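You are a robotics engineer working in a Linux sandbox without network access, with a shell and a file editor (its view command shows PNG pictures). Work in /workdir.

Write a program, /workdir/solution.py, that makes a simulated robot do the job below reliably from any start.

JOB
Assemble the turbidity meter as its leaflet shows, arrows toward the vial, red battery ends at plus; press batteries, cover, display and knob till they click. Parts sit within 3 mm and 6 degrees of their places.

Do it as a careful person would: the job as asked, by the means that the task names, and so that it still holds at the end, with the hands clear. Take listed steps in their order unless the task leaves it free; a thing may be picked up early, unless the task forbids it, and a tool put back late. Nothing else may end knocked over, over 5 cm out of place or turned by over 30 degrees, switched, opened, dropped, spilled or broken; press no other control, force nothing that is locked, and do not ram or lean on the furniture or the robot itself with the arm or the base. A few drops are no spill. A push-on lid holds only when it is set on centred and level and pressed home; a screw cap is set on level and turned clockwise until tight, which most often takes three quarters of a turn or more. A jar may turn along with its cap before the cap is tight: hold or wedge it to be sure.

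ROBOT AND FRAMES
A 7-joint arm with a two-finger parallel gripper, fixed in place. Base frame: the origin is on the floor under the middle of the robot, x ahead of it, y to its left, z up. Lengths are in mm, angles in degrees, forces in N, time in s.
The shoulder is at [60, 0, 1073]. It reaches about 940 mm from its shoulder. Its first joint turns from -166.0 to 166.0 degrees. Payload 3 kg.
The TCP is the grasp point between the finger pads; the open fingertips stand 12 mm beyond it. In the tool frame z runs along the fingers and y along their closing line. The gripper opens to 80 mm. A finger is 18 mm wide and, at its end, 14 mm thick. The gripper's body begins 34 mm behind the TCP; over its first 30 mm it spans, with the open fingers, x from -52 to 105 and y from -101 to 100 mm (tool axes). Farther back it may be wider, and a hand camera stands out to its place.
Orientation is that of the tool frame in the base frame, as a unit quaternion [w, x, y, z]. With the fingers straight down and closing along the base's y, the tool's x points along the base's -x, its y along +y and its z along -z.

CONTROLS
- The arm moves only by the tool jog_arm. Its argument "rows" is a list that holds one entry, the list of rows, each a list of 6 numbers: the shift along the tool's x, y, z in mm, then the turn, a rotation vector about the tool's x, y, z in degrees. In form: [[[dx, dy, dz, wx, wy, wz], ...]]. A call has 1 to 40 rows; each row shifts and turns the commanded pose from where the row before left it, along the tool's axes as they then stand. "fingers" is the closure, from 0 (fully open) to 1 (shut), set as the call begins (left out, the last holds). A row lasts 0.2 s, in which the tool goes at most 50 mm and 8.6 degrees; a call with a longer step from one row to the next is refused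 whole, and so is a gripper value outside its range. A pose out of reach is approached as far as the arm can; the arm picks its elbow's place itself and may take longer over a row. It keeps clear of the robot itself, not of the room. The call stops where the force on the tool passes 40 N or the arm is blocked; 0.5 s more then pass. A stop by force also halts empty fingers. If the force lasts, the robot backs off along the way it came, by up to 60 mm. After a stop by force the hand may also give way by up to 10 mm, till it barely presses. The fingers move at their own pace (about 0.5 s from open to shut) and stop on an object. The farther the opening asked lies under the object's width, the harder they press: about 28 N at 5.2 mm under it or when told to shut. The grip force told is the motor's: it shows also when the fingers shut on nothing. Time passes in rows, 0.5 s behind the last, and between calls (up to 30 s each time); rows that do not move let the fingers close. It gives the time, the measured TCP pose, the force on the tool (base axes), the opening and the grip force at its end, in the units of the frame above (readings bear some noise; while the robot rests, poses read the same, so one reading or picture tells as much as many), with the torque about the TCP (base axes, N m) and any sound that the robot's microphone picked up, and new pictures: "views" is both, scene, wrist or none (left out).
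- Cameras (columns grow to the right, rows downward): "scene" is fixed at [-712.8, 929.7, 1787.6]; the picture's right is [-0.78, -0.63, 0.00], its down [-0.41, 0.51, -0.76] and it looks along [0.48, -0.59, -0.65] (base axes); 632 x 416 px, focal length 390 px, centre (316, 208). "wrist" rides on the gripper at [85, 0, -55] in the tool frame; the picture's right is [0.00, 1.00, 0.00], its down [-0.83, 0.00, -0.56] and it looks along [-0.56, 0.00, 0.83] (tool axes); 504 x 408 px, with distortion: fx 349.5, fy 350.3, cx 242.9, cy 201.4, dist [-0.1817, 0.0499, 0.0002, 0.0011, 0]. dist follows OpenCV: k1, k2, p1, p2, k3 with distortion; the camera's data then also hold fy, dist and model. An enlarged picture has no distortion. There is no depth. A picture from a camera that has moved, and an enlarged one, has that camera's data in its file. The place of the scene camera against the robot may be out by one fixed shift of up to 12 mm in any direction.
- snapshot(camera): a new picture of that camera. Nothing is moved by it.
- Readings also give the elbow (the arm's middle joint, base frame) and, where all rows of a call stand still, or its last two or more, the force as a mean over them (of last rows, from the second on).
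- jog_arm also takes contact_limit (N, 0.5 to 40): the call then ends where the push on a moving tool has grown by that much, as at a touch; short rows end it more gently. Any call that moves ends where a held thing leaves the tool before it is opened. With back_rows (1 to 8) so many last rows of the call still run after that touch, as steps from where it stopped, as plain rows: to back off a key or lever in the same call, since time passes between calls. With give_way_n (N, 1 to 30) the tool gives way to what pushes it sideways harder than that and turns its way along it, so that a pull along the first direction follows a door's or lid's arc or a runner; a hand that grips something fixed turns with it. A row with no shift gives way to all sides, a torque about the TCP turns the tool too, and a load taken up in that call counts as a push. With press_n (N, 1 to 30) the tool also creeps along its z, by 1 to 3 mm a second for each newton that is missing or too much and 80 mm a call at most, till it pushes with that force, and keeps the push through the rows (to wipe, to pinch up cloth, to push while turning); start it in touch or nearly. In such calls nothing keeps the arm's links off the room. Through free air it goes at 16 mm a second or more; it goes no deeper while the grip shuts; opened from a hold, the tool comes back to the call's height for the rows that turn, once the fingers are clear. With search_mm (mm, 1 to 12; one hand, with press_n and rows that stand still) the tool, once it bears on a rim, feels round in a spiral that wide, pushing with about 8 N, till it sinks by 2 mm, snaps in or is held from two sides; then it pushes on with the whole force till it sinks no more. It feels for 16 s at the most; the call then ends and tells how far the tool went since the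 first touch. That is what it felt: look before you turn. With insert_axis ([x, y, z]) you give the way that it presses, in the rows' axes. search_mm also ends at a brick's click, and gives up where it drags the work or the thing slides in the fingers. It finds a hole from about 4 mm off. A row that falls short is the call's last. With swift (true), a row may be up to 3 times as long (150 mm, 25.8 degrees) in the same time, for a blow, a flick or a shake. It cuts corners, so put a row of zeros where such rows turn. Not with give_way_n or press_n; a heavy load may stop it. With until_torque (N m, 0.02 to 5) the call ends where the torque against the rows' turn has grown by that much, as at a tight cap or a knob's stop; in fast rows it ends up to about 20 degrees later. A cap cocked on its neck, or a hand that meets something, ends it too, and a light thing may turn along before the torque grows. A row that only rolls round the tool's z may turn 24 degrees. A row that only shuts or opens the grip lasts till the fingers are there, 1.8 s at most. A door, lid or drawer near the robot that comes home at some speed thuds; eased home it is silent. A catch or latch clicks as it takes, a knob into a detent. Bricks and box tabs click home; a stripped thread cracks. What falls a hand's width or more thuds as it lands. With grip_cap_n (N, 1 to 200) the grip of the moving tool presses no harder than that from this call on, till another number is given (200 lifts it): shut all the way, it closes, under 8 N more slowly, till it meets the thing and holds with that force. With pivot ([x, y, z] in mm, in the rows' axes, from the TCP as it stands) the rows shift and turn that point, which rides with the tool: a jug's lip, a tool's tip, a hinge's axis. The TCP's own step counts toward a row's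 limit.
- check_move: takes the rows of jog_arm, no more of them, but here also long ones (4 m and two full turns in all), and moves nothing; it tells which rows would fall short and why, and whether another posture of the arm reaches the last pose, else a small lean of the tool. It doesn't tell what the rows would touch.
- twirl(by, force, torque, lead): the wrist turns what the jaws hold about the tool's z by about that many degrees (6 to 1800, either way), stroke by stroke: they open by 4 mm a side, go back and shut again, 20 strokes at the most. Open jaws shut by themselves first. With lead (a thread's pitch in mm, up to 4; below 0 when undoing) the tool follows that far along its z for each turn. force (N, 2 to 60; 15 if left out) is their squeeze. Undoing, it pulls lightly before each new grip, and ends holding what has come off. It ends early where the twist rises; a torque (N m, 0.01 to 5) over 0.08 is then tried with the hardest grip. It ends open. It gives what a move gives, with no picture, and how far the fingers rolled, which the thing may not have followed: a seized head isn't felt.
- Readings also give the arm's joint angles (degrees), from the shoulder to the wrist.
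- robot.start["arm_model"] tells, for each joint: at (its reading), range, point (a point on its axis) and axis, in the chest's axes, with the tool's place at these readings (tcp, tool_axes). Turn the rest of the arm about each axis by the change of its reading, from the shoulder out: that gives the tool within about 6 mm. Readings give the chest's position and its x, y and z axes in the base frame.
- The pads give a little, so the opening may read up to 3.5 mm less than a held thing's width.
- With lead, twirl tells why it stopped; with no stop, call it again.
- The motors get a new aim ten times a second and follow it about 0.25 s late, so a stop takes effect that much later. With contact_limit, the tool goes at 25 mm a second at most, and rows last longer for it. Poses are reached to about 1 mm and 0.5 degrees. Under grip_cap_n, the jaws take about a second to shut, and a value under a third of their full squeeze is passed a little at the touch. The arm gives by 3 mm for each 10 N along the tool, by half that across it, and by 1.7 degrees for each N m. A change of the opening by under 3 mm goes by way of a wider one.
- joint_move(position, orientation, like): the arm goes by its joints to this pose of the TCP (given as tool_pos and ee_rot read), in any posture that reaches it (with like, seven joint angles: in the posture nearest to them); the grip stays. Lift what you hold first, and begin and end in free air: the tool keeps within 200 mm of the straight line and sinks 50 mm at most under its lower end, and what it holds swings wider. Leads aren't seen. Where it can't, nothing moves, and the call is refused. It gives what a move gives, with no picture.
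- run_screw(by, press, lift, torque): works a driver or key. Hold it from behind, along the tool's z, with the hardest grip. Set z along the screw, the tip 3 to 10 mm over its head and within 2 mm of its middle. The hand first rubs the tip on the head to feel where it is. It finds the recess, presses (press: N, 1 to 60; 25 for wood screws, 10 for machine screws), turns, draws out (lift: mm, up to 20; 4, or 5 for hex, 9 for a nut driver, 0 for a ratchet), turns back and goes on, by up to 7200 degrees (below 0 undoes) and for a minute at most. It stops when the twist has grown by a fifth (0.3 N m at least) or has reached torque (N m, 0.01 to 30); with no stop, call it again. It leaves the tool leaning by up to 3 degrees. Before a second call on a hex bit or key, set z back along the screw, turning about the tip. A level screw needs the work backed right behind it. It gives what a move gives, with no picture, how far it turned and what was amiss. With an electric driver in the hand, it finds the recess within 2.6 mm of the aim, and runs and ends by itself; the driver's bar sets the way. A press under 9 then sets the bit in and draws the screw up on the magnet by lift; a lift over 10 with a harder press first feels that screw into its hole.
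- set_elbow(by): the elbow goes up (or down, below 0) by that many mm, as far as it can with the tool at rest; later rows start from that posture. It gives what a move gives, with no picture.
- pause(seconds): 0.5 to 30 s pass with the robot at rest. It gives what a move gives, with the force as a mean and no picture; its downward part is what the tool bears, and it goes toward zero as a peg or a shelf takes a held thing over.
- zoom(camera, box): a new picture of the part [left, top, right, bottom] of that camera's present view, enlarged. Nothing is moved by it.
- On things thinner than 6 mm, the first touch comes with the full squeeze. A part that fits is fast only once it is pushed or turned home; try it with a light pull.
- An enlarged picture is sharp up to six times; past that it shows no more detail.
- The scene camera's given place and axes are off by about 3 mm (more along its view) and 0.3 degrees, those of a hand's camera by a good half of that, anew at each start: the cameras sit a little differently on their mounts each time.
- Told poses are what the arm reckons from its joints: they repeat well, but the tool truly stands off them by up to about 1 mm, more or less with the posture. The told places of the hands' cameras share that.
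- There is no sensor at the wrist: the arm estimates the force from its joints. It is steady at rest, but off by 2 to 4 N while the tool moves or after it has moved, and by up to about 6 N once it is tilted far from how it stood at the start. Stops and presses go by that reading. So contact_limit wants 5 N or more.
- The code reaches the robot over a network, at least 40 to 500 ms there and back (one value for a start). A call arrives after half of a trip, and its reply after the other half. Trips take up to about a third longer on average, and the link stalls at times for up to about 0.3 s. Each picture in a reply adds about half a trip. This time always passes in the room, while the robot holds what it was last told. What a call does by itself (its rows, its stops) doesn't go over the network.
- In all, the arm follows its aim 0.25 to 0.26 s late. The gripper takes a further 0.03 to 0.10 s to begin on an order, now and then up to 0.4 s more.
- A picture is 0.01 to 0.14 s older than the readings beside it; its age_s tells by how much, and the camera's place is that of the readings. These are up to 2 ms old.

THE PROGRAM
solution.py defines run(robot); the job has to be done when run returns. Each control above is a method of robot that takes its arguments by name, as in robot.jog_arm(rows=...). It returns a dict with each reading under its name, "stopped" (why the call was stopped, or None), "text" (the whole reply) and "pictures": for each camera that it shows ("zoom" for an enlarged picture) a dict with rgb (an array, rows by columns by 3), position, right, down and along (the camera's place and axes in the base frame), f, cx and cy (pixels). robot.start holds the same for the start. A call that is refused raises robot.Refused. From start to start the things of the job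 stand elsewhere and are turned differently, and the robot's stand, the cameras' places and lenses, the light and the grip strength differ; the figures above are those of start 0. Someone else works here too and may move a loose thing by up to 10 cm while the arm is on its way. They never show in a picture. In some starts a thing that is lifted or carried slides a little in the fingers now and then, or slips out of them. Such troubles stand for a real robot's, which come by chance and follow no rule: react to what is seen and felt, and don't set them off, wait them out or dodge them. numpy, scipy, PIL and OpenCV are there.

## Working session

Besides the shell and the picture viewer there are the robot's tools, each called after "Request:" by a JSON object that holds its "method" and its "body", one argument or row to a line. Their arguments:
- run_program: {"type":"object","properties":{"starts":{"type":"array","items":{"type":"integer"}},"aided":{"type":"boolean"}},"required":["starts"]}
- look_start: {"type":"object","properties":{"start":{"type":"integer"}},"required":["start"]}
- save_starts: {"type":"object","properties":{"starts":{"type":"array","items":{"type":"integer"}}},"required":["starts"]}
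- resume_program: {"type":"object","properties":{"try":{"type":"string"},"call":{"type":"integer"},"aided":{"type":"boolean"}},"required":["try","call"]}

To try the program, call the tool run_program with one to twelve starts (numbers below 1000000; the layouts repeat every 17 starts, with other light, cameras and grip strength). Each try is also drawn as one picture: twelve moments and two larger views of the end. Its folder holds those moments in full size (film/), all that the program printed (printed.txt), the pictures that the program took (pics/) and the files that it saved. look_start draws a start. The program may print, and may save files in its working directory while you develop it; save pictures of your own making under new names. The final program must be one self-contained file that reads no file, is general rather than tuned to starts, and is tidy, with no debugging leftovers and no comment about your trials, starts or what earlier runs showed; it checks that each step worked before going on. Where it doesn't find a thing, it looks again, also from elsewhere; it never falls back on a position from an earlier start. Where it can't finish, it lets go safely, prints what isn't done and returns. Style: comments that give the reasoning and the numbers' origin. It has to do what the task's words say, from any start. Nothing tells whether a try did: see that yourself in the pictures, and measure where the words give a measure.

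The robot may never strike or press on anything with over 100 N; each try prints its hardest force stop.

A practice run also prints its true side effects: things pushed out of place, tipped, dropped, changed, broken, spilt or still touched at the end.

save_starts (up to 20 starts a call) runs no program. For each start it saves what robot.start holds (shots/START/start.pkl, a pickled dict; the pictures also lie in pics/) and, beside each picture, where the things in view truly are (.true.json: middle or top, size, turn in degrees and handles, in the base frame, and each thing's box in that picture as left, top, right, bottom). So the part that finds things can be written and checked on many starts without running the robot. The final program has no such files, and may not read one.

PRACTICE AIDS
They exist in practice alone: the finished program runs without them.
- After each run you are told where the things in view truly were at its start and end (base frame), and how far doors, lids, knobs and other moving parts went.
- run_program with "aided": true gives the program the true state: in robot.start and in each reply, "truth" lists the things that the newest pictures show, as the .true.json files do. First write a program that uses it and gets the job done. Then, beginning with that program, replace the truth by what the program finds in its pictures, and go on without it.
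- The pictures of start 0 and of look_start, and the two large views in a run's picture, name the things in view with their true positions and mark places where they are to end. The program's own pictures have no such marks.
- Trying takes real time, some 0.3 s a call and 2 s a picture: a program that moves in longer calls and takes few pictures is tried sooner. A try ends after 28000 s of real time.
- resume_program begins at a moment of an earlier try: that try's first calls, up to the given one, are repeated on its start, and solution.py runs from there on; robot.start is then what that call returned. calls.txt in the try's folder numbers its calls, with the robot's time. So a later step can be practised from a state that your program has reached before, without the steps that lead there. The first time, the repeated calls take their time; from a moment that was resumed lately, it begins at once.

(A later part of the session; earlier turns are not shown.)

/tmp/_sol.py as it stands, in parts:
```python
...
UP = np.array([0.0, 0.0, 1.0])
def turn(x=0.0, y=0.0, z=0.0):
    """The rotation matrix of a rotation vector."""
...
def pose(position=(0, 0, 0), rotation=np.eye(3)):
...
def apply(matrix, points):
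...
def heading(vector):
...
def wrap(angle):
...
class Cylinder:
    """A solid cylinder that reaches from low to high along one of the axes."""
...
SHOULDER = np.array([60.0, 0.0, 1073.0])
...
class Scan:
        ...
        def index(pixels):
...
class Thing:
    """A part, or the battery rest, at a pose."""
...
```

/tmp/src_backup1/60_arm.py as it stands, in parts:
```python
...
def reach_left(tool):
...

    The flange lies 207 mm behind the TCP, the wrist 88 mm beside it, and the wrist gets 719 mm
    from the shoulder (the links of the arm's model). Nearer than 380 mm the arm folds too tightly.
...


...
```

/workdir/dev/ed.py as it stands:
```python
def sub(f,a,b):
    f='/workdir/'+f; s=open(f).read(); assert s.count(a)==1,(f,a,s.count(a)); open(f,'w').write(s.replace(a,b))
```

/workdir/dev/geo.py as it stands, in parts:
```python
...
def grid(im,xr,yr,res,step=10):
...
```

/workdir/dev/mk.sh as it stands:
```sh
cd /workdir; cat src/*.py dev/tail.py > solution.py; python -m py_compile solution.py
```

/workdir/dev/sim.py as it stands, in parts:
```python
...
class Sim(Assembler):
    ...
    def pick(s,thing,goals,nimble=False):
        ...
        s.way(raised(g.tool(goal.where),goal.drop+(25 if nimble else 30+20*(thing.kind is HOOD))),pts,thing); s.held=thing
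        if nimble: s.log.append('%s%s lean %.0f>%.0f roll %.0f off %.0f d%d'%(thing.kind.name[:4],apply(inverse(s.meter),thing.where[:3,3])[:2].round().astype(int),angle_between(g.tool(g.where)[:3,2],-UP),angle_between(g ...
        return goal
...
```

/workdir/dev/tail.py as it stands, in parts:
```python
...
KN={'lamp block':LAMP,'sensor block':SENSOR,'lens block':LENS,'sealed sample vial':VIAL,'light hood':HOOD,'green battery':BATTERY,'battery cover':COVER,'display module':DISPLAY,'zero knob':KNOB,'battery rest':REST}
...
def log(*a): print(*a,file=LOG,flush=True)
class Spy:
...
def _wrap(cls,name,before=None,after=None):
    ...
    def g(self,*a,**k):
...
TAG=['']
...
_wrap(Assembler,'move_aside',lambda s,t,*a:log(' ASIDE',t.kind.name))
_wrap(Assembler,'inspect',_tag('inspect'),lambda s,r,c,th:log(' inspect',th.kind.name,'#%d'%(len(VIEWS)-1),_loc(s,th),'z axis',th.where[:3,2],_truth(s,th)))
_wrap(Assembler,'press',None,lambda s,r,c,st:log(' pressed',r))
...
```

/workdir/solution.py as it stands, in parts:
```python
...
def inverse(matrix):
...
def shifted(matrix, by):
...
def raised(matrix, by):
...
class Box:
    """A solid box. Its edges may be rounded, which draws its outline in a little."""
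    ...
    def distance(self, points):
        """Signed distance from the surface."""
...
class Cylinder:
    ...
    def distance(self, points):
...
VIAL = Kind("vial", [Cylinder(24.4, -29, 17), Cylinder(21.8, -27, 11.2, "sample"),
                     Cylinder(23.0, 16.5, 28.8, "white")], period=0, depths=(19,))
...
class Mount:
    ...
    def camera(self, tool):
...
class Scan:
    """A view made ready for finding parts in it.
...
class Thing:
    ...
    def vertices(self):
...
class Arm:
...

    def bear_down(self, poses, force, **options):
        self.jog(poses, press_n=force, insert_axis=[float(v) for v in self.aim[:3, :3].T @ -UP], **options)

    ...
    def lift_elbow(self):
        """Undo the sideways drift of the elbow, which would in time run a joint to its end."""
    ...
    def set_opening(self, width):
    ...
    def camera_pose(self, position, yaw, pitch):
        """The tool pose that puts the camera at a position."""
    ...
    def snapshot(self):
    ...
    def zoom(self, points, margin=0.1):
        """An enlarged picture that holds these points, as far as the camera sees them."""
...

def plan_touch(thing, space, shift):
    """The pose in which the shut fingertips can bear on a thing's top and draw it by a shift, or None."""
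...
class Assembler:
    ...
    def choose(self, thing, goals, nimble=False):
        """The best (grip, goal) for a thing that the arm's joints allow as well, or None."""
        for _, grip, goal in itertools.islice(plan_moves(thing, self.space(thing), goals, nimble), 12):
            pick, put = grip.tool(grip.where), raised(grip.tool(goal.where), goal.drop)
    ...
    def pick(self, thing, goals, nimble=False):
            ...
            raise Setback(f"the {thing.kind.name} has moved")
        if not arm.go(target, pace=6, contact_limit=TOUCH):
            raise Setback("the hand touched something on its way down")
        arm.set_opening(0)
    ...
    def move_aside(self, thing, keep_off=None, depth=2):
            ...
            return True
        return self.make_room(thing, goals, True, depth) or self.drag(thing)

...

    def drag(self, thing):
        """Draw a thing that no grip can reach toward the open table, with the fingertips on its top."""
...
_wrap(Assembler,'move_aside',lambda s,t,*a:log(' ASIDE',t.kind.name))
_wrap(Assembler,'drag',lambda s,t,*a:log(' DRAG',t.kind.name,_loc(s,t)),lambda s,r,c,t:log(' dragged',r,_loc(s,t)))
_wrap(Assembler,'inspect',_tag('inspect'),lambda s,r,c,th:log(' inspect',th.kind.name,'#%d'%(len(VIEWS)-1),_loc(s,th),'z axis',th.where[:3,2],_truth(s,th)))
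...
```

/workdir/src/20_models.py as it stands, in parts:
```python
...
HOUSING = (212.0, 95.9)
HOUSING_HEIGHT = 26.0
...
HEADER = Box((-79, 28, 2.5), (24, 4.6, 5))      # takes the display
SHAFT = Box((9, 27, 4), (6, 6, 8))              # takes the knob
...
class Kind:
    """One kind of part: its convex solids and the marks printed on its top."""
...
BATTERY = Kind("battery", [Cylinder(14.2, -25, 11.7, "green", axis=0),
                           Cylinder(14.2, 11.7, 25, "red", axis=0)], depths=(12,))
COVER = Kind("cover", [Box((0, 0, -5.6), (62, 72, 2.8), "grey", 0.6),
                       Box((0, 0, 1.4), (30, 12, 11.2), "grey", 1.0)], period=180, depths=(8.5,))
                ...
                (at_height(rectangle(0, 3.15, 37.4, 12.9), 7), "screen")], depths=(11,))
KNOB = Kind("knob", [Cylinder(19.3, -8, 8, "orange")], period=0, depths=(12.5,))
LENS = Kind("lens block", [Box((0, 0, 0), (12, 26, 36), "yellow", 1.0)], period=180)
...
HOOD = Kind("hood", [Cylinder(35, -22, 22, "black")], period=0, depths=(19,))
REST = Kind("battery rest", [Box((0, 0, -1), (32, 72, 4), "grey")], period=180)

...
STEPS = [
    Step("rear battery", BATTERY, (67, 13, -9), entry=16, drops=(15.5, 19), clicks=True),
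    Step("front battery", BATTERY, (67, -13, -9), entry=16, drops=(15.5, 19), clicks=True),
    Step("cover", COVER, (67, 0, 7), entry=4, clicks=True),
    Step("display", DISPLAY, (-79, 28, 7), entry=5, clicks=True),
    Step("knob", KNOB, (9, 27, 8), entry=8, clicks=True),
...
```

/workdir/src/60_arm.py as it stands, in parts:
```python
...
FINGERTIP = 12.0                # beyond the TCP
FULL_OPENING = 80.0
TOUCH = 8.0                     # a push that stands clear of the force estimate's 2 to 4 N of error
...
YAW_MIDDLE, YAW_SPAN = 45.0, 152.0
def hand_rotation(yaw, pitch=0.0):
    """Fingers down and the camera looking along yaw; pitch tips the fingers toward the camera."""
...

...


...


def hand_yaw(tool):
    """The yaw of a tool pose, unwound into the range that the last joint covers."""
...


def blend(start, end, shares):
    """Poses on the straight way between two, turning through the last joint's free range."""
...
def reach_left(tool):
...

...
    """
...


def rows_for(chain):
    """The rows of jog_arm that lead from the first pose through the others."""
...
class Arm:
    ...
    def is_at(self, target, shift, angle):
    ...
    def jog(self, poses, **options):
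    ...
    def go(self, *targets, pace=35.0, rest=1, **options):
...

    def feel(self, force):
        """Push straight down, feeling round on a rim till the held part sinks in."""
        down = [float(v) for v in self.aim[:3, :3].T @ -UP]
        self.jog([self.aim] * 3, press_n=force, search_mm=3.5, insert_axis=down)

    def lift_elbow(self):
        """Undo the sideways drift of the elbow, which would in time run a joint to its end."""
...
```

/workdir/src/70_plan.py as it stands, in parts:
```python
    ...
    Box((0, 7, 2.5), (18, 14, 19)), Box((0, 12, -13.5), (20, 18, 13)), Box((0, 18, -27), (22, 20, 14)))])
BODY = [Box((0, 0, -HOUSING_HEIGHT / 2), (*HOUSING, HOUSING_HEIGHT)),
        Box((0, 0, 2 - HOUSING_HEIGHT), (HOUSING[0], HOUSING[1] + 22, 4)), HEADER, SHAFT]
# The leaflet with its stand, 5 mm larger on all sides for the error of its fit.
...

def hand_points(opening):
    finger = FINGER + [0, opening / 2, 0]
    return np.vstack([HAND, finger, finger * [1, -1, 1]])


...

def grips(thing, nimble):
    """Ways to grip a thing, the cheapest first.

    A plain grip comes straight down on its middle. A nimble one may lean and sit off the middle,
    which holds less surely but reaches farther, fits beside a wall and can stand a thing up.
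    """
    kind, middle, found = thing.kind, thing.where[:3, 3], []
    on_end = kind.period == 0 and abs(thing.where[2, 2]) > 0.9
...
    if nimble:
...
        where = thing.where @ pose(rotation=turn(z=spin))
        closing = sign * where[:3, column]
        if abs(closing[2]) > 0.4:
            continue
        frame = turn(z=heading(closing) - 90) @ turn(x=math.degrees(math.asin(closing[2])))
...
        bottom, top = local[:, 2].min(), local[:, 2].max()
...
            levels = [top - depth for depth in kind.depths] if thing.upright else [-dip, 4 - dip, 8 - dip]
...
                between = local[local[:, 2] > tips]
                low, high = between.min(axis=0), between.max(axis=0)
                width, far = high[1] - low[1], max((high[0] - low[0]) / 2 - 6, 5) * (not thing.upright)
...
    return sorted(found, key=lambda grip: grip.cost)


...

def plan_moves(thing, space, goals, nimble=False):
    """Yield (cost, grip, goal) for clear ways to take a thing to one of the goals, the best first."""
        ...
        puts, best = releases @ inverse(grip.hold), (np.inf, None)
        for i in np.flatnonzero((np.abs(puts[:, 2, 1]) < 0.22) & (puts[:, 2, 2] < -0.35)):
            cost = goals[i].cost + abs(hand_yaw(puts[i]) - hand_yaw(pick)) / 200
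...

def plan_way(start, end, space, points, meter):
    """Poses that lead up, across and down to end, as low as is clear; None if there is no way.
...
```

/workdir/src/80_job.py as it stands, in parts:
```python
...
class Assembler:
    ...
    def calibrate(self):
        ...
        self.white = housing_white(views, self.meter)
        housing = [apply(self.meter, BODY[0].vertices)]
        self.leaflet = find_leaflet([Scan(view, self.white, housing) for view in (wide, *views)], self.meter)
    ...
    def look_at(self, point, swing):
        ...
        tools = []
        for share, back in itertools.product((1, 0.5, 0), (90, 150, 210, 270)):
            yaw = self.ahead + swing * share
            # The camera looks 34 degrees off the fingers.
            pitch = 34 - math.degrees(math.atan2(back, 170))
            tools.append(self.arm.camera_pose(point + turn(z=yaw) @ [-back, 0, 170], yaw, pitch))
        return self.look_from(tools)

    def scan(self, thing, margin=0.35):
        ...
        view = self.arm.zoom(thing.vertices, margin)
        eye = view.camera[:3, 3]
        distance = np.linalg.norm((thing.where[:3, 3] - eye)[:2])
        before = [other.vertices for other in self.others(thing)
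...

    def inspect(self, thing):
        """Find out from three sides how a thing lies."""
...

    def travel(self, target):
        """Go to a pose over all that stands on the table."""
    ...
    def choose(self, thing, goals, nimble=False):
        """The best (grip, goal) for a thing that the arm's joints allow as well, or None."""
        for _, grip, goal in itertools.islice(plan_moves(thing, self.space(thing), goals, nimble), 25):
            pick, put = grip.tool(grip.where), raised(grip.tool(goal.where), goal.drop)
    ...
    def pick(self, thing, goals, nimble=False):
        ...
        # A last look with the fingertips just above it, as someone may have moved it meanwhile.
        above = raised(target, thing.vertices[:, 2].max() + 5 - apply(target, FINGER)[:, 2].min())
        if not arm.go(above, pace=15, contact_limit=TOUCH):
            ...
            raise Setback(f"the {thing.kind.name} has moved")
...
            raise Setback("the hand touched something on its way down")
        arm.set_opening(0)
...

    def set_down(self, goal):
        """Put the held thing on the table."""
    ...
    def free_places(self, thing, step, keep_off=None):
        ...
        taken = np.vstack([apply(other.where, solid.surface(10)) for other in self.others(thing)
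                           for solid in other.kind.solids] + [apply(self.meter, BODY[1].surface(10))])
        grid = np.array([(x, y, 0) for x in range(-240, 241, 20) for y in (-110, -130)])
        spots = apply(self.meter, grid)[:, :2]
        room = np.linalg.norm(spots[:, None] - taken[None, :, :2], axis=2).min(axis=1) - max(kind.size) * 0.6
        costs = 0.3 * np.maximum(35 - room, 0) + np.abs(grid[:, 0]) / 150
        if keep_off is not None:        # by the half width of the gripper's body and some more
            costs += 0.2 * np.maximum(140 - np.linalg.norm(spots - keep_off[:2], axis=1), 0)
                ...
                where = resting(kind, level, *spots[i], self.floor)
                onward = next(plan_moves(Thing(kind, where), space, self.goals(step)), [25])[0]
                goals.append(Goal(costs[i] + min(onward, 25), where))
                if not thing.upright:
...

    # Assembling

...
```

```bash
cd /workdir/dev; export OMP_NUM_THREADS=1 OPENBLAS_NUM_THREADS=1; grep -n "HOUSING = \|def drag\|def plan_touch\|def wipe\|def bear_down" ../src/*.py; cat > t.py <<'E'
from ed import sub
J='src/80_job.py'; P='src/70_plan.py'; A='src/60_arm.py'
def cut(f,a,b,new=''):
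    s=open('/workdir/'+f).read(); i=s.index(a); j=s.index(b,i); open('/workdir/'+f,'w').write(s[:i]+new+s[j:])
cut(J,'    def drag(self','    # Assembling')
sub(J,' or self.drag(thing)','')
cut(P,'def plan_touch','def plan_way(')
cut(A,'    def bear_down','    def lift_elbow','''    def feel(self, force):
        """Push straight down, feeling round on a rim till the held part sinks in."""
        down = [float(v) for v in self.aim[:3, :3].T @ -UP]
        self.jog([self.aim] * 3, press_n=force, search_mm=3.5, insert_axis=down)

''')
cut(A,'def hand_yaw','def blend','''def flange_of(tool):
    """The place of the arm's flange, 207 mm behind the TCP, counted from the shoulder."""
    return tool[:3, 3] - 207 * tool[:3, 2] - SHOULDER


def last_joint(tool):
    """How far the last joint has to turn the hand; a sideways lean adds to the yaw or takes from it."""
    return YAW_MIDDLE + wrap(heading(-flange_of(tool) @ tool[:3, :3]) - YAW_MIDDLE)


def hand_yaw(tool):
    """The yaw of a tool pose, unwound into the range that the last joint covers."""
    near = heading(flange_of(tool)) + last_joint(tool)
    return near + wrap(heading(tool[:3, 1]) - 90 - near)


''')
cut(A,'    The flange lies 207','def rows_for','''    The wrist lies 88 mm beside the flange and gets 719 mm from the shoulder (the links of the
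    arm's model). With the flange nearer than 300 mm the arm folds too tightly.
    """
    flange = flange_of(tool)
    x, y, along = flange @ tool[:3, :3]
    return min(719 - math.hypot(along, math.hypot(x, y) - 88), np.hypot(*flange[:2]) - 300,
               7 + YAW_SPAN - abs(last_joint(tool) - YAW_MIDDLE))


''')
cut(P,'def grips(','def plan_moves','''def grips(thing, nimble):
    """Ways to grip a thing, the cheapest first.

    A plain grip comes straight down on its middle. A nimble one may lean and sit off the middle,
    which holds less surely but reaches farther, fits beside a wall and can stand a thing up.
    """
    kind, middle, found = thing.kind, thing.where[:3, 3], []
    on_end = kind.period == 0 and abs(thing.where[2, 2]) > 0.9
    leans = [(0, 0)]
    if nimble:
        pitches = (*range(-24, 49, 12), 55) if thing.upright else range(-35, 66, 5)
        leans = [(pitch, 0) for pitch in pitches] + list(itertools.product((-24, -12, 0, 12, 24), (-11, 11)))
    surface = np.vstack([solid.surface(2) for solid in kind.solids])
    for spin, column, sign in itertools.product(range(0, 90, 10 if on_end else 90), range(3), (1, -1)):
        where = thing.where @ pose(rotation=turn(z=spin))
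        closing = sign * where[:3, column]
        if abs(closing[2]) > 0.4:
            continue
        frame = turn(z=heading(closing) - 90) @ turn(x=math.degrees(math.asin(closing[2])))
        local = (apply(where, surface) - middle) @ frame
        bottom, top = local[:, 2].min(), local[:, 2].max()
        for pitch, roll in leans:
            rotation = turn(x=roll) @ hand_rotation(0, pitch)
            dip = -((FINGER + [0, np.ptp(local[:, 1]) / 2 + 3, 0]) @ (turn(x=-abs(roll)) @ hand_rotation(0, pitch))[2]).min()
            levels = [top - depth for depth in kind.depths] if thing.upright else [-dip, 4 - dip, 8 - dip]
            for rank, tips in enumerate(sorted({max(level - abs(roll) / 2, bottom + 2) for level in levels})):
                between = local[local[:, 2] > tips]
                low, high = between.min(axis=0), between.max(axis=0)
                width, far = high[1] - low[1], max((high[0] - low[0]) / 2 - 6, 5) * (not thing.upright)
                faces = between[between[:, 1] < low[1] + 0.3], between[between[:, 1] > high[1] - 0.3]
                for offset in {0, 4, -4, far, -far} if nimble else (0,):
                    place = np.array([(low[0] + high[0]) / 2 + offset, (low[1] + high[1]) / 2, tips + dip])
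                    least = min(bite((face - place) @ rotation) for face in faces)
                    if least > 2.5 and width + 6 <= FULL_OPENING:
                        cost = (1.6 * rank + 0.1 * abs(pitch) + 0.8 * abs(roll) + 0.5 * abs(offset)
                                + 8 * (width > 48) + 3 * max(5 - least, 0))
                        found.append(Grip(where, pose(middle + frame @ place, frame @ rotation), width, cost))
    return sorted(found, key=lambda grip: grip.cost)


def bite(points):
    """How far inside the rim of a pad the best of these points lies (tool frame)."""
    return np.minimum(9 - np.abs(points[:, 0]), np.minimum(FINGERTIP - points[:, 2], points[:, 2] + 8)).max()


''')
sub(P,'np.abs(puts[:, 2, 1]) < 0.2','np.abs(puts[:, 2, 1]) < 0.22')
sub(J,'goals, nimble), 12):','goals, nimble), 25):')
sub(J,'''        if not arm.go(target, pace=6, contact_limit=TOUCH):
''','''        # A fingertip that brushes the table in the last millimetres does no harm.
        if not arm.go(target, pace=6, contact_limit=TOUCH) and not arm.is_at(target, 2.5, 2):
''')
cut('dev/sim.py','    def travel(','    def set_down')
cut('dev/tail.py',"_wrap(Assembler,'drag'","_wrap(Assembler,'inspect'")
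sub('dev/sim.py',"off %.0f d%d'%","roll %.0f off %.0f d%d'%")
sub('dev/sim.py',"g.hold[0,3],goal.drop","math.degrees(g.tool(g.where)[2,1]),g.hold[0,3],goal.drop")
E
python t.py; time python sim.py
```

```text
../src/20_models.py:6:HOUSING = (212.0, 95.9)
../src/60_arm.py:121:    def bear_down(self, poses, force, **options):
../src/60_arm.py:128:    def wipe(self, shift, force):
../src/70_plan.py:139:def plan_touch(thing, space, shift):
../src/80_job.py:338:    def drag(self, thing):
0 12 162s disp[-249   43] lean 12>12 roll 0 off -2 d0 knob[  60 -121] lean 0>0 roll 0 off 0 d0 knob[   0 -110] lean 0>0 roll 0 off 0 d0 knob[   0 -110] lean 0>0 roll 0 off 0 d0 knob[   0 -110] lean 0>0 roll 0 off 0 d0 knob[   0 -110] lean 0>0 roll 0 off 0 d0 knob[   0 -110] lean 0>0 roll 0 off 0 d0 knob[   0 -110] lean 0>0 roll 0 off 0 d0 knob[   0 -110] lean 0>0 roll 0 off 0 d0 LOOP knob
1 12 2s sens[-128   16] lean 24>24 roll 0 off 9 d0
2 12 2s disp[-209    6] lean 11>11 roll -11 off 0 d0 lamp[121 -28] lean 0>0 roll 0 off 0 d0
3 12 41s sens[-126  -63] lean 0>0 roll 0 off 0 d0 knob[-116   10] lean 11>11 roll -11 off 4 d0
4 12 2s cove[223  16] lean 24>24 roll 0 off -5 d0 lens[-298   39] lean 12>12 roll 0 off -4 d0
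5 12 2s batt[241  30] lean 24>24 roll 0 off 4 d0 disp[-278   67] lean 24>24 roll 0 off -4 d0
6 12 123s disp[179 -44] lean 0>0 roll 0 off 0 d0 knob[125   8] lean 16>16 roll 11 off -3 d0 knob[  40 -110] lean 0>0 roll 0 off -0 d0 knob[  40 -110] lean 0>0 roll 0 off -0 d0 knob[  40 -110] lean 0>0 roll 0 off -0 d0 knob[  40 -110] lean 0>0 roll 0 off -0 d0 knob[  40 -110] lean 0>0 roll 0 off -0 d0 knob[  40 -110] lean 0>0 roll 0 off -0 d0 knob[  40 -110] lean 0>0 roll 0 off -0 d0 LOOP knob
7 12 138s hood[271 126] lean 24>24 roll 0 off 7 d0 knob[216 147] lean 55>55 roll 0 off -8 d0 knob[ 120 -110] lean 0>0 roll 0 off 0 d0 knob[  60 -110] lean 0>0 roll 0 off 0 d0 knob[  60 -110] lean 0>0 roll 0 off 0 d0 knob[  60 -110] lean 0>0 roll 0 off 0 d0 knob[  60 -110] lean 0>0 roll 0 off 0 d0 knob[  60 -110] lean 0>0 roll 0 off 0 d0 LOOP knob
8 12 1s
9 12 1s
10 12 2s batt[245  51] lean 24>24 roll 0 off -4 d0
11 12 151s disp[-202  -48] lean 0>0 roll 0 off 0 d0 knob[-293 -139] lean 0>0 roll 0 off 0 d0 knob[ 100 -110] lean 0>0 roll 0 off 0 d0 knob[ 100 -110] lean 0>0 roll 0 off 0 d0 knob[ 100 -110] lean 0>0 roll 0 off 0 d0 knob[ 100 -110] lean 0>0 roll 0 off 0 d0 knob[ 100 -110] lean 0>0 roll 0 off 0 d0 knob[ 100 -110] lean 0>0 roll 0 off 0 d0 knob[ 100 -110] lean 0>0 roll 0 off 0 d0 LOOP knob
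12 12 1s
13 12 112s knob[-218 -107] lean 0>0 roll 0 off 0 d0 knob[   0 -110] lean 0>0 roll 0 off 0 d0 knob[   0 -110] lean 0>0 roll 0 off 0 d0 knob[   0 -110] lean 0>0 roll 0 off 0 d0 knob[   0 -110] lean 0>0 roll 0 off 0 d0 knob[   0 -110] lean 0>0 roll 0 off 0 d0 knob[   0 -110] lean 0>0 roll 0 off 0 d0 knob[   0 -110] lean 0>0 roll 0 off 0 d0 LOOP knob
14 12 2s disp[-245 -105] lean 0>0 roll 0 off 0 d0 lens[-276   87] lean 36>36 roll 0 off -8 d0
15 12 1s
16 12 22s batt[210 -99] lean 24>24 roll 0 off -8 d0 disp[-216  -40] lean 0>0 roll 0 off 0 d0 knob[130  32] lean 26>26 roll -11 off -9 d0 sens[-257  135] lean 55>55 roll 0 off -15 d0
real	6m53.605s
user	12m43.929s
sys	0m0.200s
```

```bash
cd /workdir/dev; export OMP_NUM_THREADS=1 OPENBLAS_NUM_THREADS=1; cat > t.py <<'E'
from ed import sub
sub('src/20_models.py','period=0, depths=(12.5,))','period=0, depths=(10.5,))')
sub('src/20_models.py','Cylinder(19.3, -8, 8','Cylinder(19.4, -8, 8')
sub('src/70_plan.py','''            dip = -((FINGER + [0, np.ptp(local[:, 1]) / 2 + 3, 0]) @ (turn(x=-abs(roll)) @ hand_rotation(0, pitch))[2]).min()
''','''            # How far below the TCP the lowest corner of a fingertip lies.
            dip = -(finger_points(np.ptp(local[:, 1]) + 6) @ rotation[2]).min()
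''')
sub('src/70_plan.py','''def hand_points(opening):
    finger = FINGER + [0, opening / 2, 0]
    return np.vstack([HAND, finger, finger * [1, -1, 1]])
''','''def finger_points(opening):
    finger = FINGER + [0, opening / 2, 0]
    return np.vstack([finger, finger * [1, -1, 1]])


def hand_points(opening):
    return np.vstack([HAND, finger_points(opening)])
''')
sub('src/80_job.py','apply(target, FINGER)[:, 2].min())','apply(target, finger_points(grip.opening))[:, 2].min())')
sub('src/80_job.py','''                onward = next(plan_moves(Thing(kind, where), space, self.goals(step)), [25])[0]
''','''                if kind.period or yaw == 0:
                    onward = next(plan_moves(Thing(kind, where), space, self.goals(step)), [25])[0]
''')
E
python t.py; time python sim.py
```

```text
0 12 1s disp[-249   43] lean 12>12 roll 0 off -2 d0
1 12 2s sens[-128   16] lean 24>24 roll 0 off 9 d0
2 12 2s disp[-209    6] lean 11>11 roll -11 off 0 d0 lamp[121 -28] lean 0>0 roll 0 off 0 d0
3 12 7s sens[-126  -63] lean 0>0 roll 0 off 0 d0 knob[-116   10] lean 11>11 roll -11 off 4 d0
4 12 2s cove[223  16] lean 24>24 roll 0 off -5 d0 lens[-298   39] lean 12>12 roll 0 off -4 d0
5 12 2s batt[241  30] lean 24>24 roll 0 off 4 d0 disp[-278   67] lean 24>24 roll 0 off -4 d0
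6 12 4s disp[179 -44] lean 0>0 roll 0 off 0 d0 knob[125   8] lean 16>16 roll 11 off -3 d0 sens[-286  -22] lean 12>12 roll 0 off 4 d0
7 12 5s hood[271 126] lean 24>24 roll 0 off 7 d0 knob[216 147] lean 55>55 roll 0 off -10 d0
8 12 1s
9 12 1s
10 12 2s batt[245  51] lean 24>24 roll 0 off -4 d0
11 12 3s disp[-202  -48] lean 0>0 roll 0 off 0 d0 lens[-283   80] lean 24>24 roll 0 off -8 d0
12 12 1s
13 12 1s lamp[-252   66] lean 12>12 roll 0 off 4 d0
14 12 2s disp[-245 -105] lean 0>0 roll 0 off 0 d0 lens[-276   87] lean 36>36 roll 0 off -8 d0
15 12 1s
16 12 6s batt[210 -99] lean 24>24 roll 0 off -8 d0 disp[-216  -40] lean 0>0 roll 0 off 0 d0 knob[130  32] lean 26>26 roll -11 off -9 d0 sens[-257  135] lean 55>55 roll 0 off -15 d0
real	0m26.246s
user	0m45.642s
sys	0m0.098s
```

```bash
cd /workdir/dev; export OMP_NUM_THREADS=1 OPENBLAS_NUM_THREADS=1; cat > t.py <<'E'
from ed import sub
J='src/80_job.py'
s=open('/workdir/'+J).read()
a=s.index('        eye = view.camera[:3, 3]\n        distance'); b=s.index('    def inspect')
s=s[:a]+'''        lying = thing in self.loose and thing is not self.held
        corners = thing.vertices[::len(thing.vertices) // 20]
        sight = corners + (view.camera[:3, 3] - corners) * np.linspace(0.02, 0.7, 70)[:, None, None]
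        others = self.others(thing) + [Thing(HOUSING_KIND, self.meter)] * lying
        before = [other.vertices for other in others if other.distance(sight.reshape(-1, 3)) < -0.5]
        return Scan(view, self.white, before, any_ground=not lying)

'''+s[b:]
s=s.replace('''        for share, back in itertools.product((1, 0.5, 0), (90, 150, 210, 270)):
            yaw = self.ahead + swing * share
            # The camera looks 34 degrees off the fingers.
            pitch = 34 - math.degrees(math.atan2(back, 170))
            tools.append(self.arm.camera_pose(point + turn(z=yaw) @ [-back, 0, 170], yaw, pitch))
''','''        for share, (back, up) in itertools.product((1, 0.7, 0.4, 0), ((135, 140), (90, 170), (200, 170), (270, 170))):
            yaw = self.ahead + swing * share
            pitch = 34 - math.degrees(math.atan2(back, up))     # the camera looks 34 degrees off the fingers
            tools.append(self.arm.camera_pose(point + turn(z=yaw) @ [-back, 0, up], yaw, pitch))
''')
s=s.replace('housing = [apply(self.meter, BODY[0].vertices)]','housing = [apply(self.meter, HOUSING_KIND.vertices)]')
open('/workdir/'+J,'w').write(s)
sub('src/20_models.py','''REST = Kind(''','''HOUSING_KIND = Kind("housing", [Box((0, 0, -HOUSING_HEIGHT / 2), (*HOUSING, HOUSING_HEIGHT))])
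REST = Kind(''')
sub('src/70_plan.py','''BODY = [Box((0, 0, -HOUSING_HEIGHT / 2), (*HOUSING, HOUSING_HEIGHT)),
        Box((0, 0, 2 - HOUSING_HEIGHT), (HOUSING[0], HOUSING[1] + 22, 4)), HEADER, SHAFT]''','''FOOT = Box((0, 0, 2 - HOUSING_HEIGHT), (HOUSING[0], HOUSING[1] + 22, 4))
BODY = [*HOUSING_KIND.solids, FOOT, HEADER, SHAFT]''')
sub(J,'BODY[1].surface','FOOT.surface')
E
python t.py
cat > drop.py <<'E'

# ---- drop experiment
def _true_things(s):
    T={}
    for _,d in VIEWS[-13:]:
        for t in d['truth']:
            if t['name'] in KN: T[t['name'],tuple(np.round(np.array(t['centre'])/8))]=t
    return list(T.values())
def _work(s):
    s.find_meter(); s.survey(); arm=s.arm
    forced=s.meter[1,3]<460; rng=np.random.default_rng(int(s.meter[1,3]))
    for th in sorted([t for t in s.loose if t.kind is not REST],key=lambda t:t.kind.name)[1:]:
        if forced and th.kind in (BATTERY,COVER): continue
        try:
            arm.lift_elbow()
            g=s.pick(th,[Goal(0,th.where)],False)
            if g is None: log('skip',th.kind.name); continue
            goals=sorted([g for g in s.free_places(th,s.step_of(th))],key=lambda g:g.cost); spot=goals[0].where[:3,3]
            if forced:
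                R=hand_rotation(s.ahead+rng.choice([-70,90,130,160]),62); tool=pose((0,0,0),R); v=apply(tool@s.grip.hold,th.kind.vertices)
                tool=shifted(tool,np.r_[spot[:2]-v.mean(0)[:2],s.floor+max(12-v[:,2].min(),3-apply(tool,hand_points(40))[:,2].min())])
                s.travel(raised(tool,40)); arm.go(tool,pace=8,contact_limit=8); s.held=None; arm.set_opening(80); arm.go(raised(arm.aim,70))
            else:
                tool=pose(np.r_[spot[:2],s.floor+63+s.grip.hold[2,3]+th.kind.size[2]/2],hand_rotation(s.ahead,0))
                way=turn(z=rng.uniform(0,360))@[15,0,0]
                s.travel(shifted(tool,-3*way)); s.held=None
                arm.jog([shifted(tool,k*way) for k in range(-2,4)],fingers=float(1-(s.grip.width+8)/80)); arm.set_opening(80)
            TAG[0]='dropped '+th.kind.name; s.look_at(spot,0); arm.snapshot()
            c=[t for t in arm.robot.last if KN.get(t['name']) is th.kind]
            t=min(c,key=lambda t:np.linalg.norm(spot-t['centre'])) if c else None
            log('DROPPED',th.kind.name,t and (apply(inverse(s.meter),t['centre']).round(),(t['centre']-spot).round(),t['tilt'],t['size']))
            th.where=pose(t['centre'] if t else spot,th.where[:3,:3])
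        except Setback as e: log('setback',e); s.free_hand()
    s.fallen={st.kind for st in STEPS}; s.inspect=lambda t:None; old=s.loose
    s.survey(); s.loose=old
    for t in _true_things(s):
        if t['tilt']>20 and 'batt' not in t['name']:
            for sw in (-70,0,70):
                TAG[0]='look %s %d'%(t['name'],sw)
                if s.look_at(np.array(t['centre']),sw): arm.zoom(t['centre']+Box((0,0,0),[max(t['size'])*.8]*3).vertices,0.3); VIEWS[-1][1]['target']=t
Assembler.work=_work
E
cd ..; cat src/*.py dev/tail.py dev/drop.py > solution.py; python -m py_compile solution.py
```

```text
(no output)
```

Request:
{"method": "run_program", "body": {
  "starts": [8,9],
  "aided": true
}}

```text
start 8: the program ran to its end; ended at 311 s after 197 calls; force stops 0; side effects: none; picture: runs/016_start8/film.png
truly, at the start (base frame, mm): lamp block middle [439.0, 432.0, 758.0], turned 154.0 degrees; sensor block middle [240.0, 647.0, 758.0], turned 145.0 degrees; sensor block middle [312.0, 568.0, 758.0], turned 140.0 degrees; lens block middle [252.0, 564.0, 758.0], turned -22.0 degrees; sealed sample vial middle [619.0, 454.0, 769.0], turned -20.0 degrees; light hood middle [760.0, 368.0, 762.0], turned -14.0 degrees; green battery middle [694.0, 339.0, 747.0], turned 98.0 degrees; green battery middle [547.0, 306.0, 747.0], turned -60.0 degrees; battery cover middle [494.0, 380.0, 747.0], turned 22.0 degrees; display module middle [336.0, 485.0, 747.0], turned 91.0 degrees; battery rest middle [614.0, 282.0, 743.0], turned -45.0 degrees
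truly, at the end (base frame, mm): lamp block middle [406.0, 479.0, 758.0], turned 135.0 degrees; sensor block middle [228.0, 574.0, 758.0], turned 135.0 degrees; sensor block middle [332.0, 579.0, 758.0], turned 135.0 degrees; lens block middle [260.0, 535.0, 758.0], turned -45.0 degrees; sealed sample vial middle [378.0, 449.0, 769.0], turned 15.0 degrees; light hood middle [578.0, 334.0, 758.0], turned 18.0 degrees; green battery middle [694.0, 339.0, 747.0], turned 98.0 degrees; green battery middle [499.0, 278.0, 747.0], turned 45.0 degrees; battery cover middle [491.0, 405.0, 749.0], turned -45.0 degrees; display module middle [327.0, 460.0, 747.0], turned 135.0 degrees; zero knob middle [387.0, 583.0, 748.0], turned -149.0 degrees; battery rest middle [614.0, 282.0, 743.0], turned -45.0 degrees; leaflet middle [622.0, 645.0, 873.0], turned -45.0 degrees
The meter is assembled.

start 9: the program ran to its end; ended at 357 s after 164 calls; force stops 0; side effects: tm vial is still touched; picture: runs/016_start9/film.png
truly, at the start (base frame, mm): lamp block middle [307.0, 483.0, 758.0], turned 156.0 degrees; sensor block middle [329.0, 621.0, 758.0], turned 10.0 degrees; sensor block middle [291.0, 584.0, 758.0], turned -112.0 degrees; lens block middle [262.0, 459.0, 758.0], turned -15.0 degrees; sealed sample vial middle [586.0, 315.0, 769.0], turned -35.0 degrees; light hood middle [685.0, 186.0, 762.0], turned 149.0 degrees; green battery middle [537.0, 119.0, 747.0], turned 22.0 degrees; green battery middle [565.0, 264.0, 747.0], turned 142.0 degrees; battery cover middle [723.0, 269.0, 747.0], turned 71.0 degrees; display module middle [465.0, 238.0, 747.0], turned -89.0 degrees; zero knob middle [346.0, 402.0, 748.0], turned 87.0 degrees
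truly, at the end (base frame, mm): lamp block middle [444.0, 248.0, 758.0], turned -45.0 degrees; sensor block middle [223.0, 485.0, 751.0], turned -66.0 degrees; sensor block middle [500.0, 190.0, 758.0], turned -135.0 degrees; lens block middle [272.0, 423.0, 753.0], turned 116.0 degrees; sealed sample vial middle [586.0, 315.0, 769.0], turned -35.0 degrees; light hood middle [392.0, 300.0, 762.0], turned -104.0 degrees; green battery middle [537.0, 119.0, 747.0], turned 22.0 degrees; green battery middle [565.0, 264.0, 747.0], turned 142.0 degrees; battery cover middle [723.0, 269.0, 747.0], turned 71.0 degrees; display module middle [369.0, 322.0, 753.0], turned -135.0 degrees; battery rest middle [579.0, 176.0, 743.0], turned -45.0 degrees; leaflet middle [590.0, 534.0, 873.0], turned -45.0 degrees
CRASH IndexError('list index out of range')
```

```bash
cd /workdir; grep -h "DROPPED\|skip\|setback\|survey\|MISSED\|calib\|line" runs/016_start[89]/log.txt | cut -c1-330;  python dev/sv.py 016_start9 4 0.75 'dropped|look'; cp dev/v.png dev/v1.png; python dev/sv.py 016_start8 5 0.6 'dropped|look'
```

```text
calibrated True [500.43 516.35 766.03] [-1.73  0.77 -0.6 ] [ 0.16 -0.45 -1.68] [193.56 184.15 163.4 ]
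survey 12 [('sens', -276, -91, -8), ('sens', -170, -95, -8), ('hood', 288, 78, -4), ('batt', 246, -85, -23), ('knob', -128, -32, -18), ('disp', -95, -138, -19), ('vial', 128, 39, 3), ('lamp', 16, -102, -8), ('batt', 263, 11, -19), ('batt', 181, -116, -19), ('lens', -210, -141, -8), ('cove', 91, -101, -19)] leaflet [ -7.74  82.9 
DROPPED battery (array([ 167., -170.,  -19.]), array([-37., -19.,  -0.]), 9, [50.0, 14.0, 15.0])
DROPPED cover (array([ 72., -86., -17.]), array([26., 37.,  2.]), 3, [62.0, 72.0, 14.0])
DROPPED display (array([ -83., -162.,  -19.]), array([-39.,  -7.,  -0.]), 0, [44.0, 26.0, 14.0])
DROPPED hood (array([184., -74.,  -8.]), array([28., 23., -4.]), 90, [35.0, 35.0, 44.0])
skip knob
DROPPED lamp block (array([-41., -93.,  -8.]), array([11., 41., -0.]), 0, [22.0, 22.0, 36.0])
DROPPED lens block (array([-184., -156.,   -8.]), array([  7., -44.,  -0.]), 0, [12.0, 26.0, 36.0])
DROPPED sensor block (array([-234., -151.,   -8.]), array([-25., -34.,  -0.]), 0, [22.0, 22.0, 36.0])
DROPPED sensor block (array([-164.,  -74.,   -8.]), array([ 8., 42., -0.]), 0, [22.0, 22.0, 36.0])
DROPPED vial (array([ -39., -134.,    3.]), array([-31.,  25.,  -0.]), 0, [25.0, 25.0, 58.0])
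survey 12 [('sens', -164, -74, -8), ('knob', -128, -32, -18), ('batt', 246, -85, -23), ('sens', -234, -151, -8), ('hood', 183, -74, -9), ('batt', 263, 11, -19), ('lens', -184, -157, -8), ('batt', 168, -170, -19), ('lamp', -41, -93, -8), ('vial', -39, -134, 3), ('cove', 72, -85, -19), ('disp', -83, -162, -19)] leaflet [ -7.74  82
calibrated True [465.94 410.16 766.33] [-1.15  1.38 -0.63] [1.31 0.23 1.96] [180.97 170.26 141.73]
survey 12 [('knob', -79, -91, -18), ('sens', -246, 53, -8), ('sens', -247, 0, -8), ('batt', 246, -85, -23), ('cove', 282, 83, -19), ('vial', 152, 18, 3), ('disp', 122, -121, -19), ('lamp', -163, -60, -8), ('lens', -178, -109, -8), ('batt', 175, -33, -19), ('hood', 314, -3, -4), ('batt', 257, -156, -19)] leaflet [ -2.12  81.15 -2
DROPPED display (array([  -6., -131.,  -13.]), array([-5.,  4.,  6.]), 90, [44.0, 26.0, 14.0])
DROPPED hood (array([  26., -130.,   -4.]), array([-38.,  38.,  -0.]), 180, [35.0, 35.0, 44.0])
DROPPED knob (array([ -71., -120.,  -17.]), array([ -1., -13.,   1.]), 90, [20.0, 20.0, 16.0])
setback there is no clear way
DROPPED lens block (array([-146., -128.,  -13.]), array([-17.,  -9.,  -5.]), 90, [12.0, 26.0, 36.0])
DROPPED sensor block (array([-224., -119.,  -15.]), array([-10.,  -3.,  -7.]), 90, [22.0, 22.0, 36.0])
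setback there is no clear way
  File "solution.py", line 1898, in run
  File "solution.py", line 1801, in run
  File "solution.py", line 1918, in _work
```

View /workdir/dev/v1.png

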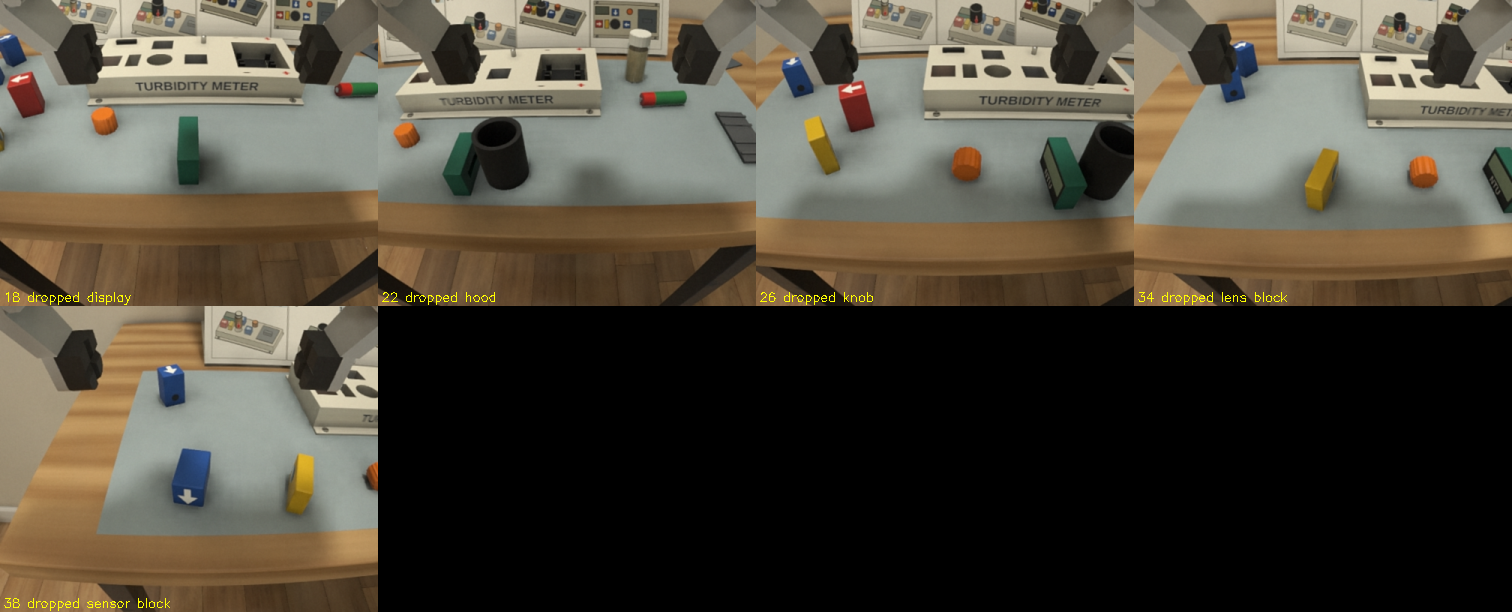

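```bash
cd /workdir/dev; grep -n "DROPPED sensor" -B4 ../runs/016_start9/log.txt | cut -c1-120; tail -3 ../runs/016_start9/calls.txt | cut -c1-100; cat > t.py <<'E'
from ed import sub
sub('src/80_job.py','''for x in range(-240, 241, 20) for y in (-110, -130)])''','''for x in range(-300, 301, 20) for y in (-70, -90, -110, -130, -145)])''')
sub('src/80_job.py','''np.abs(grid[:, 0]) / 150
''','''np.abs(grid[:, 0]) / 150 + np.abs(grid[:, 1] + 115) / 20
''')
E
python t.py
cat > look.py <<'E'

def _work(s):
    s.find_meter(); arm=s.arm; s.inspect=lambda t:None
    s.survey()
    th=[t for t in s.loose if t.kind is VIAL][0]; s.pick(th,[Goal(0,th.where)],False); spot=apply(s.meter,[100,-125,0])
    R=hand_rotation(s.ahead+140,50); tool=pose((0,0,0),R); v=apply(tool@s.grip.hold,th.kind.vertices)
    tool=shifted(tool,np.r_[spot[:2]-v.mean(0)[:2],s.floor+4-v[:,2].min()])
    s.travel(raised(tool,60)); arm.go(tool,pace=8,contact_limit=8); s.held=None; arm.set_opening(80); arm.go(raised(arm.aim,70))
    s.fallen={st.kind for st in STEPS}; n=len(VIEWS); mt=globals()['map_table']; globals()['map_table']=lambda *a:[]
    s.survey()
    T={(t['name'],tuple(np.round(np.array(t['centre'])/8))):t for _,d in VIEWS[n:] for t in d['truth'] if t['name'] in KN}
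    for t in T.values():
        if t['tilt']>20 and 'batt' not in t['name']:
            log('TIPPED',t)
            for sw in (-75,0,75,150):
                TAG[0]='look %s %d'%(t['name'],sw)
                if s.look_at(np.array(t['centre']),sw): arm.zoom(t['centre']+Box((0,0,0),[max(t['size'])*.8]*3).vertices,0.3); VIEWS[-1][1]['target']=t
Assembler.work=_work
E
cd ..; cat src/*.py dev/tail.py dev/look.py > solution.py; python -m py_compile solution.py
```

```text
119-   134 r6 {'contact_limit': 8} 297.8 [220.5, 482.6, 778.3] [-2.0, 1.6, 0.4] 21.4 [102, 32, -17, 134, -110, 48, -11] 
120-   135 r3 {'fingers': 0.0} 299.7 [220.4, 482.7, 778.4] [-2.0, 1.4, -0.3] 79.8 [102, 32, -17, 134, -110, 48, -11] 
121-   136 r3  301.2 [219.6, 482.4, 847.8] [-3.0, 1.0, -1.0] 79.8 [102, 19, -18, 140, -107, 47, -20] 
122-   138 r38  310.2 [203.0, 459.3, 858.6] [-0.9, -1.3, 1.5] 79.8 [94, 10, -21, 146, -5, 14, 34] 
123:DROPPED sensor block (array([-224., -119.,  -15.]), array([-10.,  -3.,  -7.]), 90, [22.0, 22.0, 36.0])
162 354.5 s jog_arm
163 356.2 s jog_arm
164 356.7 s zoom
```

Request:
{"method": "resume_program", "body": {
  "try": "016_start9",
  "call": 139,
  "aided": true
}}

```text
start 9: the program ran to its end; ended at 713 s after 201 calls; force stops 0; side effects: none; picture: runs/017_start9/film.png
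truly, at the start (base frame, mm): lamp block middle [307.0, 483.0, 758.0], turned 156.0 degrees; sensor block middle [329.0, 621.0, 758.0], turned 10.0 degrees; sensor block middle [291.0, 584.0, 758.0], turned -112.0 degrees; lens block middle [262.0, 459.0, 758.0], turned -15.0 degrees; sealed sample vial middle [586.0, 315.0, 769.0], turned -35.0 degrees; light hood middle [685.0, 186.0, 762.0], turned 149.0 degrees; green battery middle [537.0, 119.0, 747.0], turned 22.0 degrees; green battery middle [565.0, 264.0, 747.0], turned 142.0 degrees; battery cover middle [723.0, 269.0, 747.0], turned 71.0 degrees; display module middle [465.0, 238.0, 747.0], turned -89.0 degrees; zero knob middle [346.0, 402.0, 748.0], turned 87.0 degrees
truly, at the end (base frame, mm): lamp block middle [417.0, 232.0, 758.0], turned -36.0 degrees; sensor block middle [223.0, 485.0, 751.0], turned -66.0 degrees; sensor block middle [291.0, 584.0, 758.0], turned -112.0 degrees; lens block middle [272.0, 423.0, 753.0], turned 116.0 degrees; sealed sample vial middle [436.0, 265.0, 752.0], turned 77.0 degrees; light hood middle [392.0, 300.0, 762.0], turned -104.0 degrees; green battery middle [537.0, 119.0, 747.0], turned 22.0 degrees; battery cover middle [723.0, 269.0, 747.0], turned 71.0 degrees; display module middle [369.0, 322.0, 753.0], turned -135.0 degrees; zero knob middle [331.0, 376.0, 749.0], turned -52.0 degrees; leaflet middle [590.0, 534.0, 873.0], turned -45.0 degrees; battery rest middle [579.0, 176.0, 743.0], turned -45.0 degrees
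The meter is assembled.
```

```bash
cd /workdir; grep -h "TIPPED\|calib\|Error" runs/017_start9/log.txt | cut -c1-200;  python dev/sv.py 017_start9 4 0.7 'look'
```

```text
calibrated True [465.93 410.2  765.9 ] [-1.16  1.32 -0.76] [ 1.22 -0.09  2.34] [197.25 185.6  155.12]
TIPPED {'name': 'sensor block', 'centre': [223.0, 485.0, 751.0], 'size': [22.0, 22.0, 36.0], 'yaw': -66.0, 'tilt': 90, 'foot_top_z': [740.0, 762.0]}
TIPPED {'name': 'lens block', 'centre': [272.0, 423.0, 753.0], 'size': [12.0, 26.0, 36.0], 'yaw': 116.0, 'tilt': 90, 'foot_top_z': [740.0, 766.0]}
TIPPED {'name': 'sealed sample vial', 'centre': [436.0, 265.0, 752.0], 'size': [25.0, 25.0, 58.0], 'yaw': 77.0, 'tilt': 91, 'foot_top_z': [737.0, 768.0]}
TIPPED {'name': 'light hood', 'centre': [392.0, 300.0, 762.0], 'size': [35.0, 35.0, 44.0], 'yaw': -104.0, 'tilt': 180, 'foot_top_z': [740.0, 784.0]}
TIPPED {'name': 'display module', 'centre': [369.0, 322.0, 753.0], 'size': [44.0, 26.0, 14.0], 'yaw': -135.0, 'tilt': 90, 'foot_top_z': [740.0, 766.0]}
TIPPED {'name': 'zero knob', 'centre': [331.0, 376.0, 749.0], 'size': [20.0, 20.0, 16.0], 'yaw': -52.0, 'tilt': 90, 'foot_top_z': [736.0, 762.0]}
```

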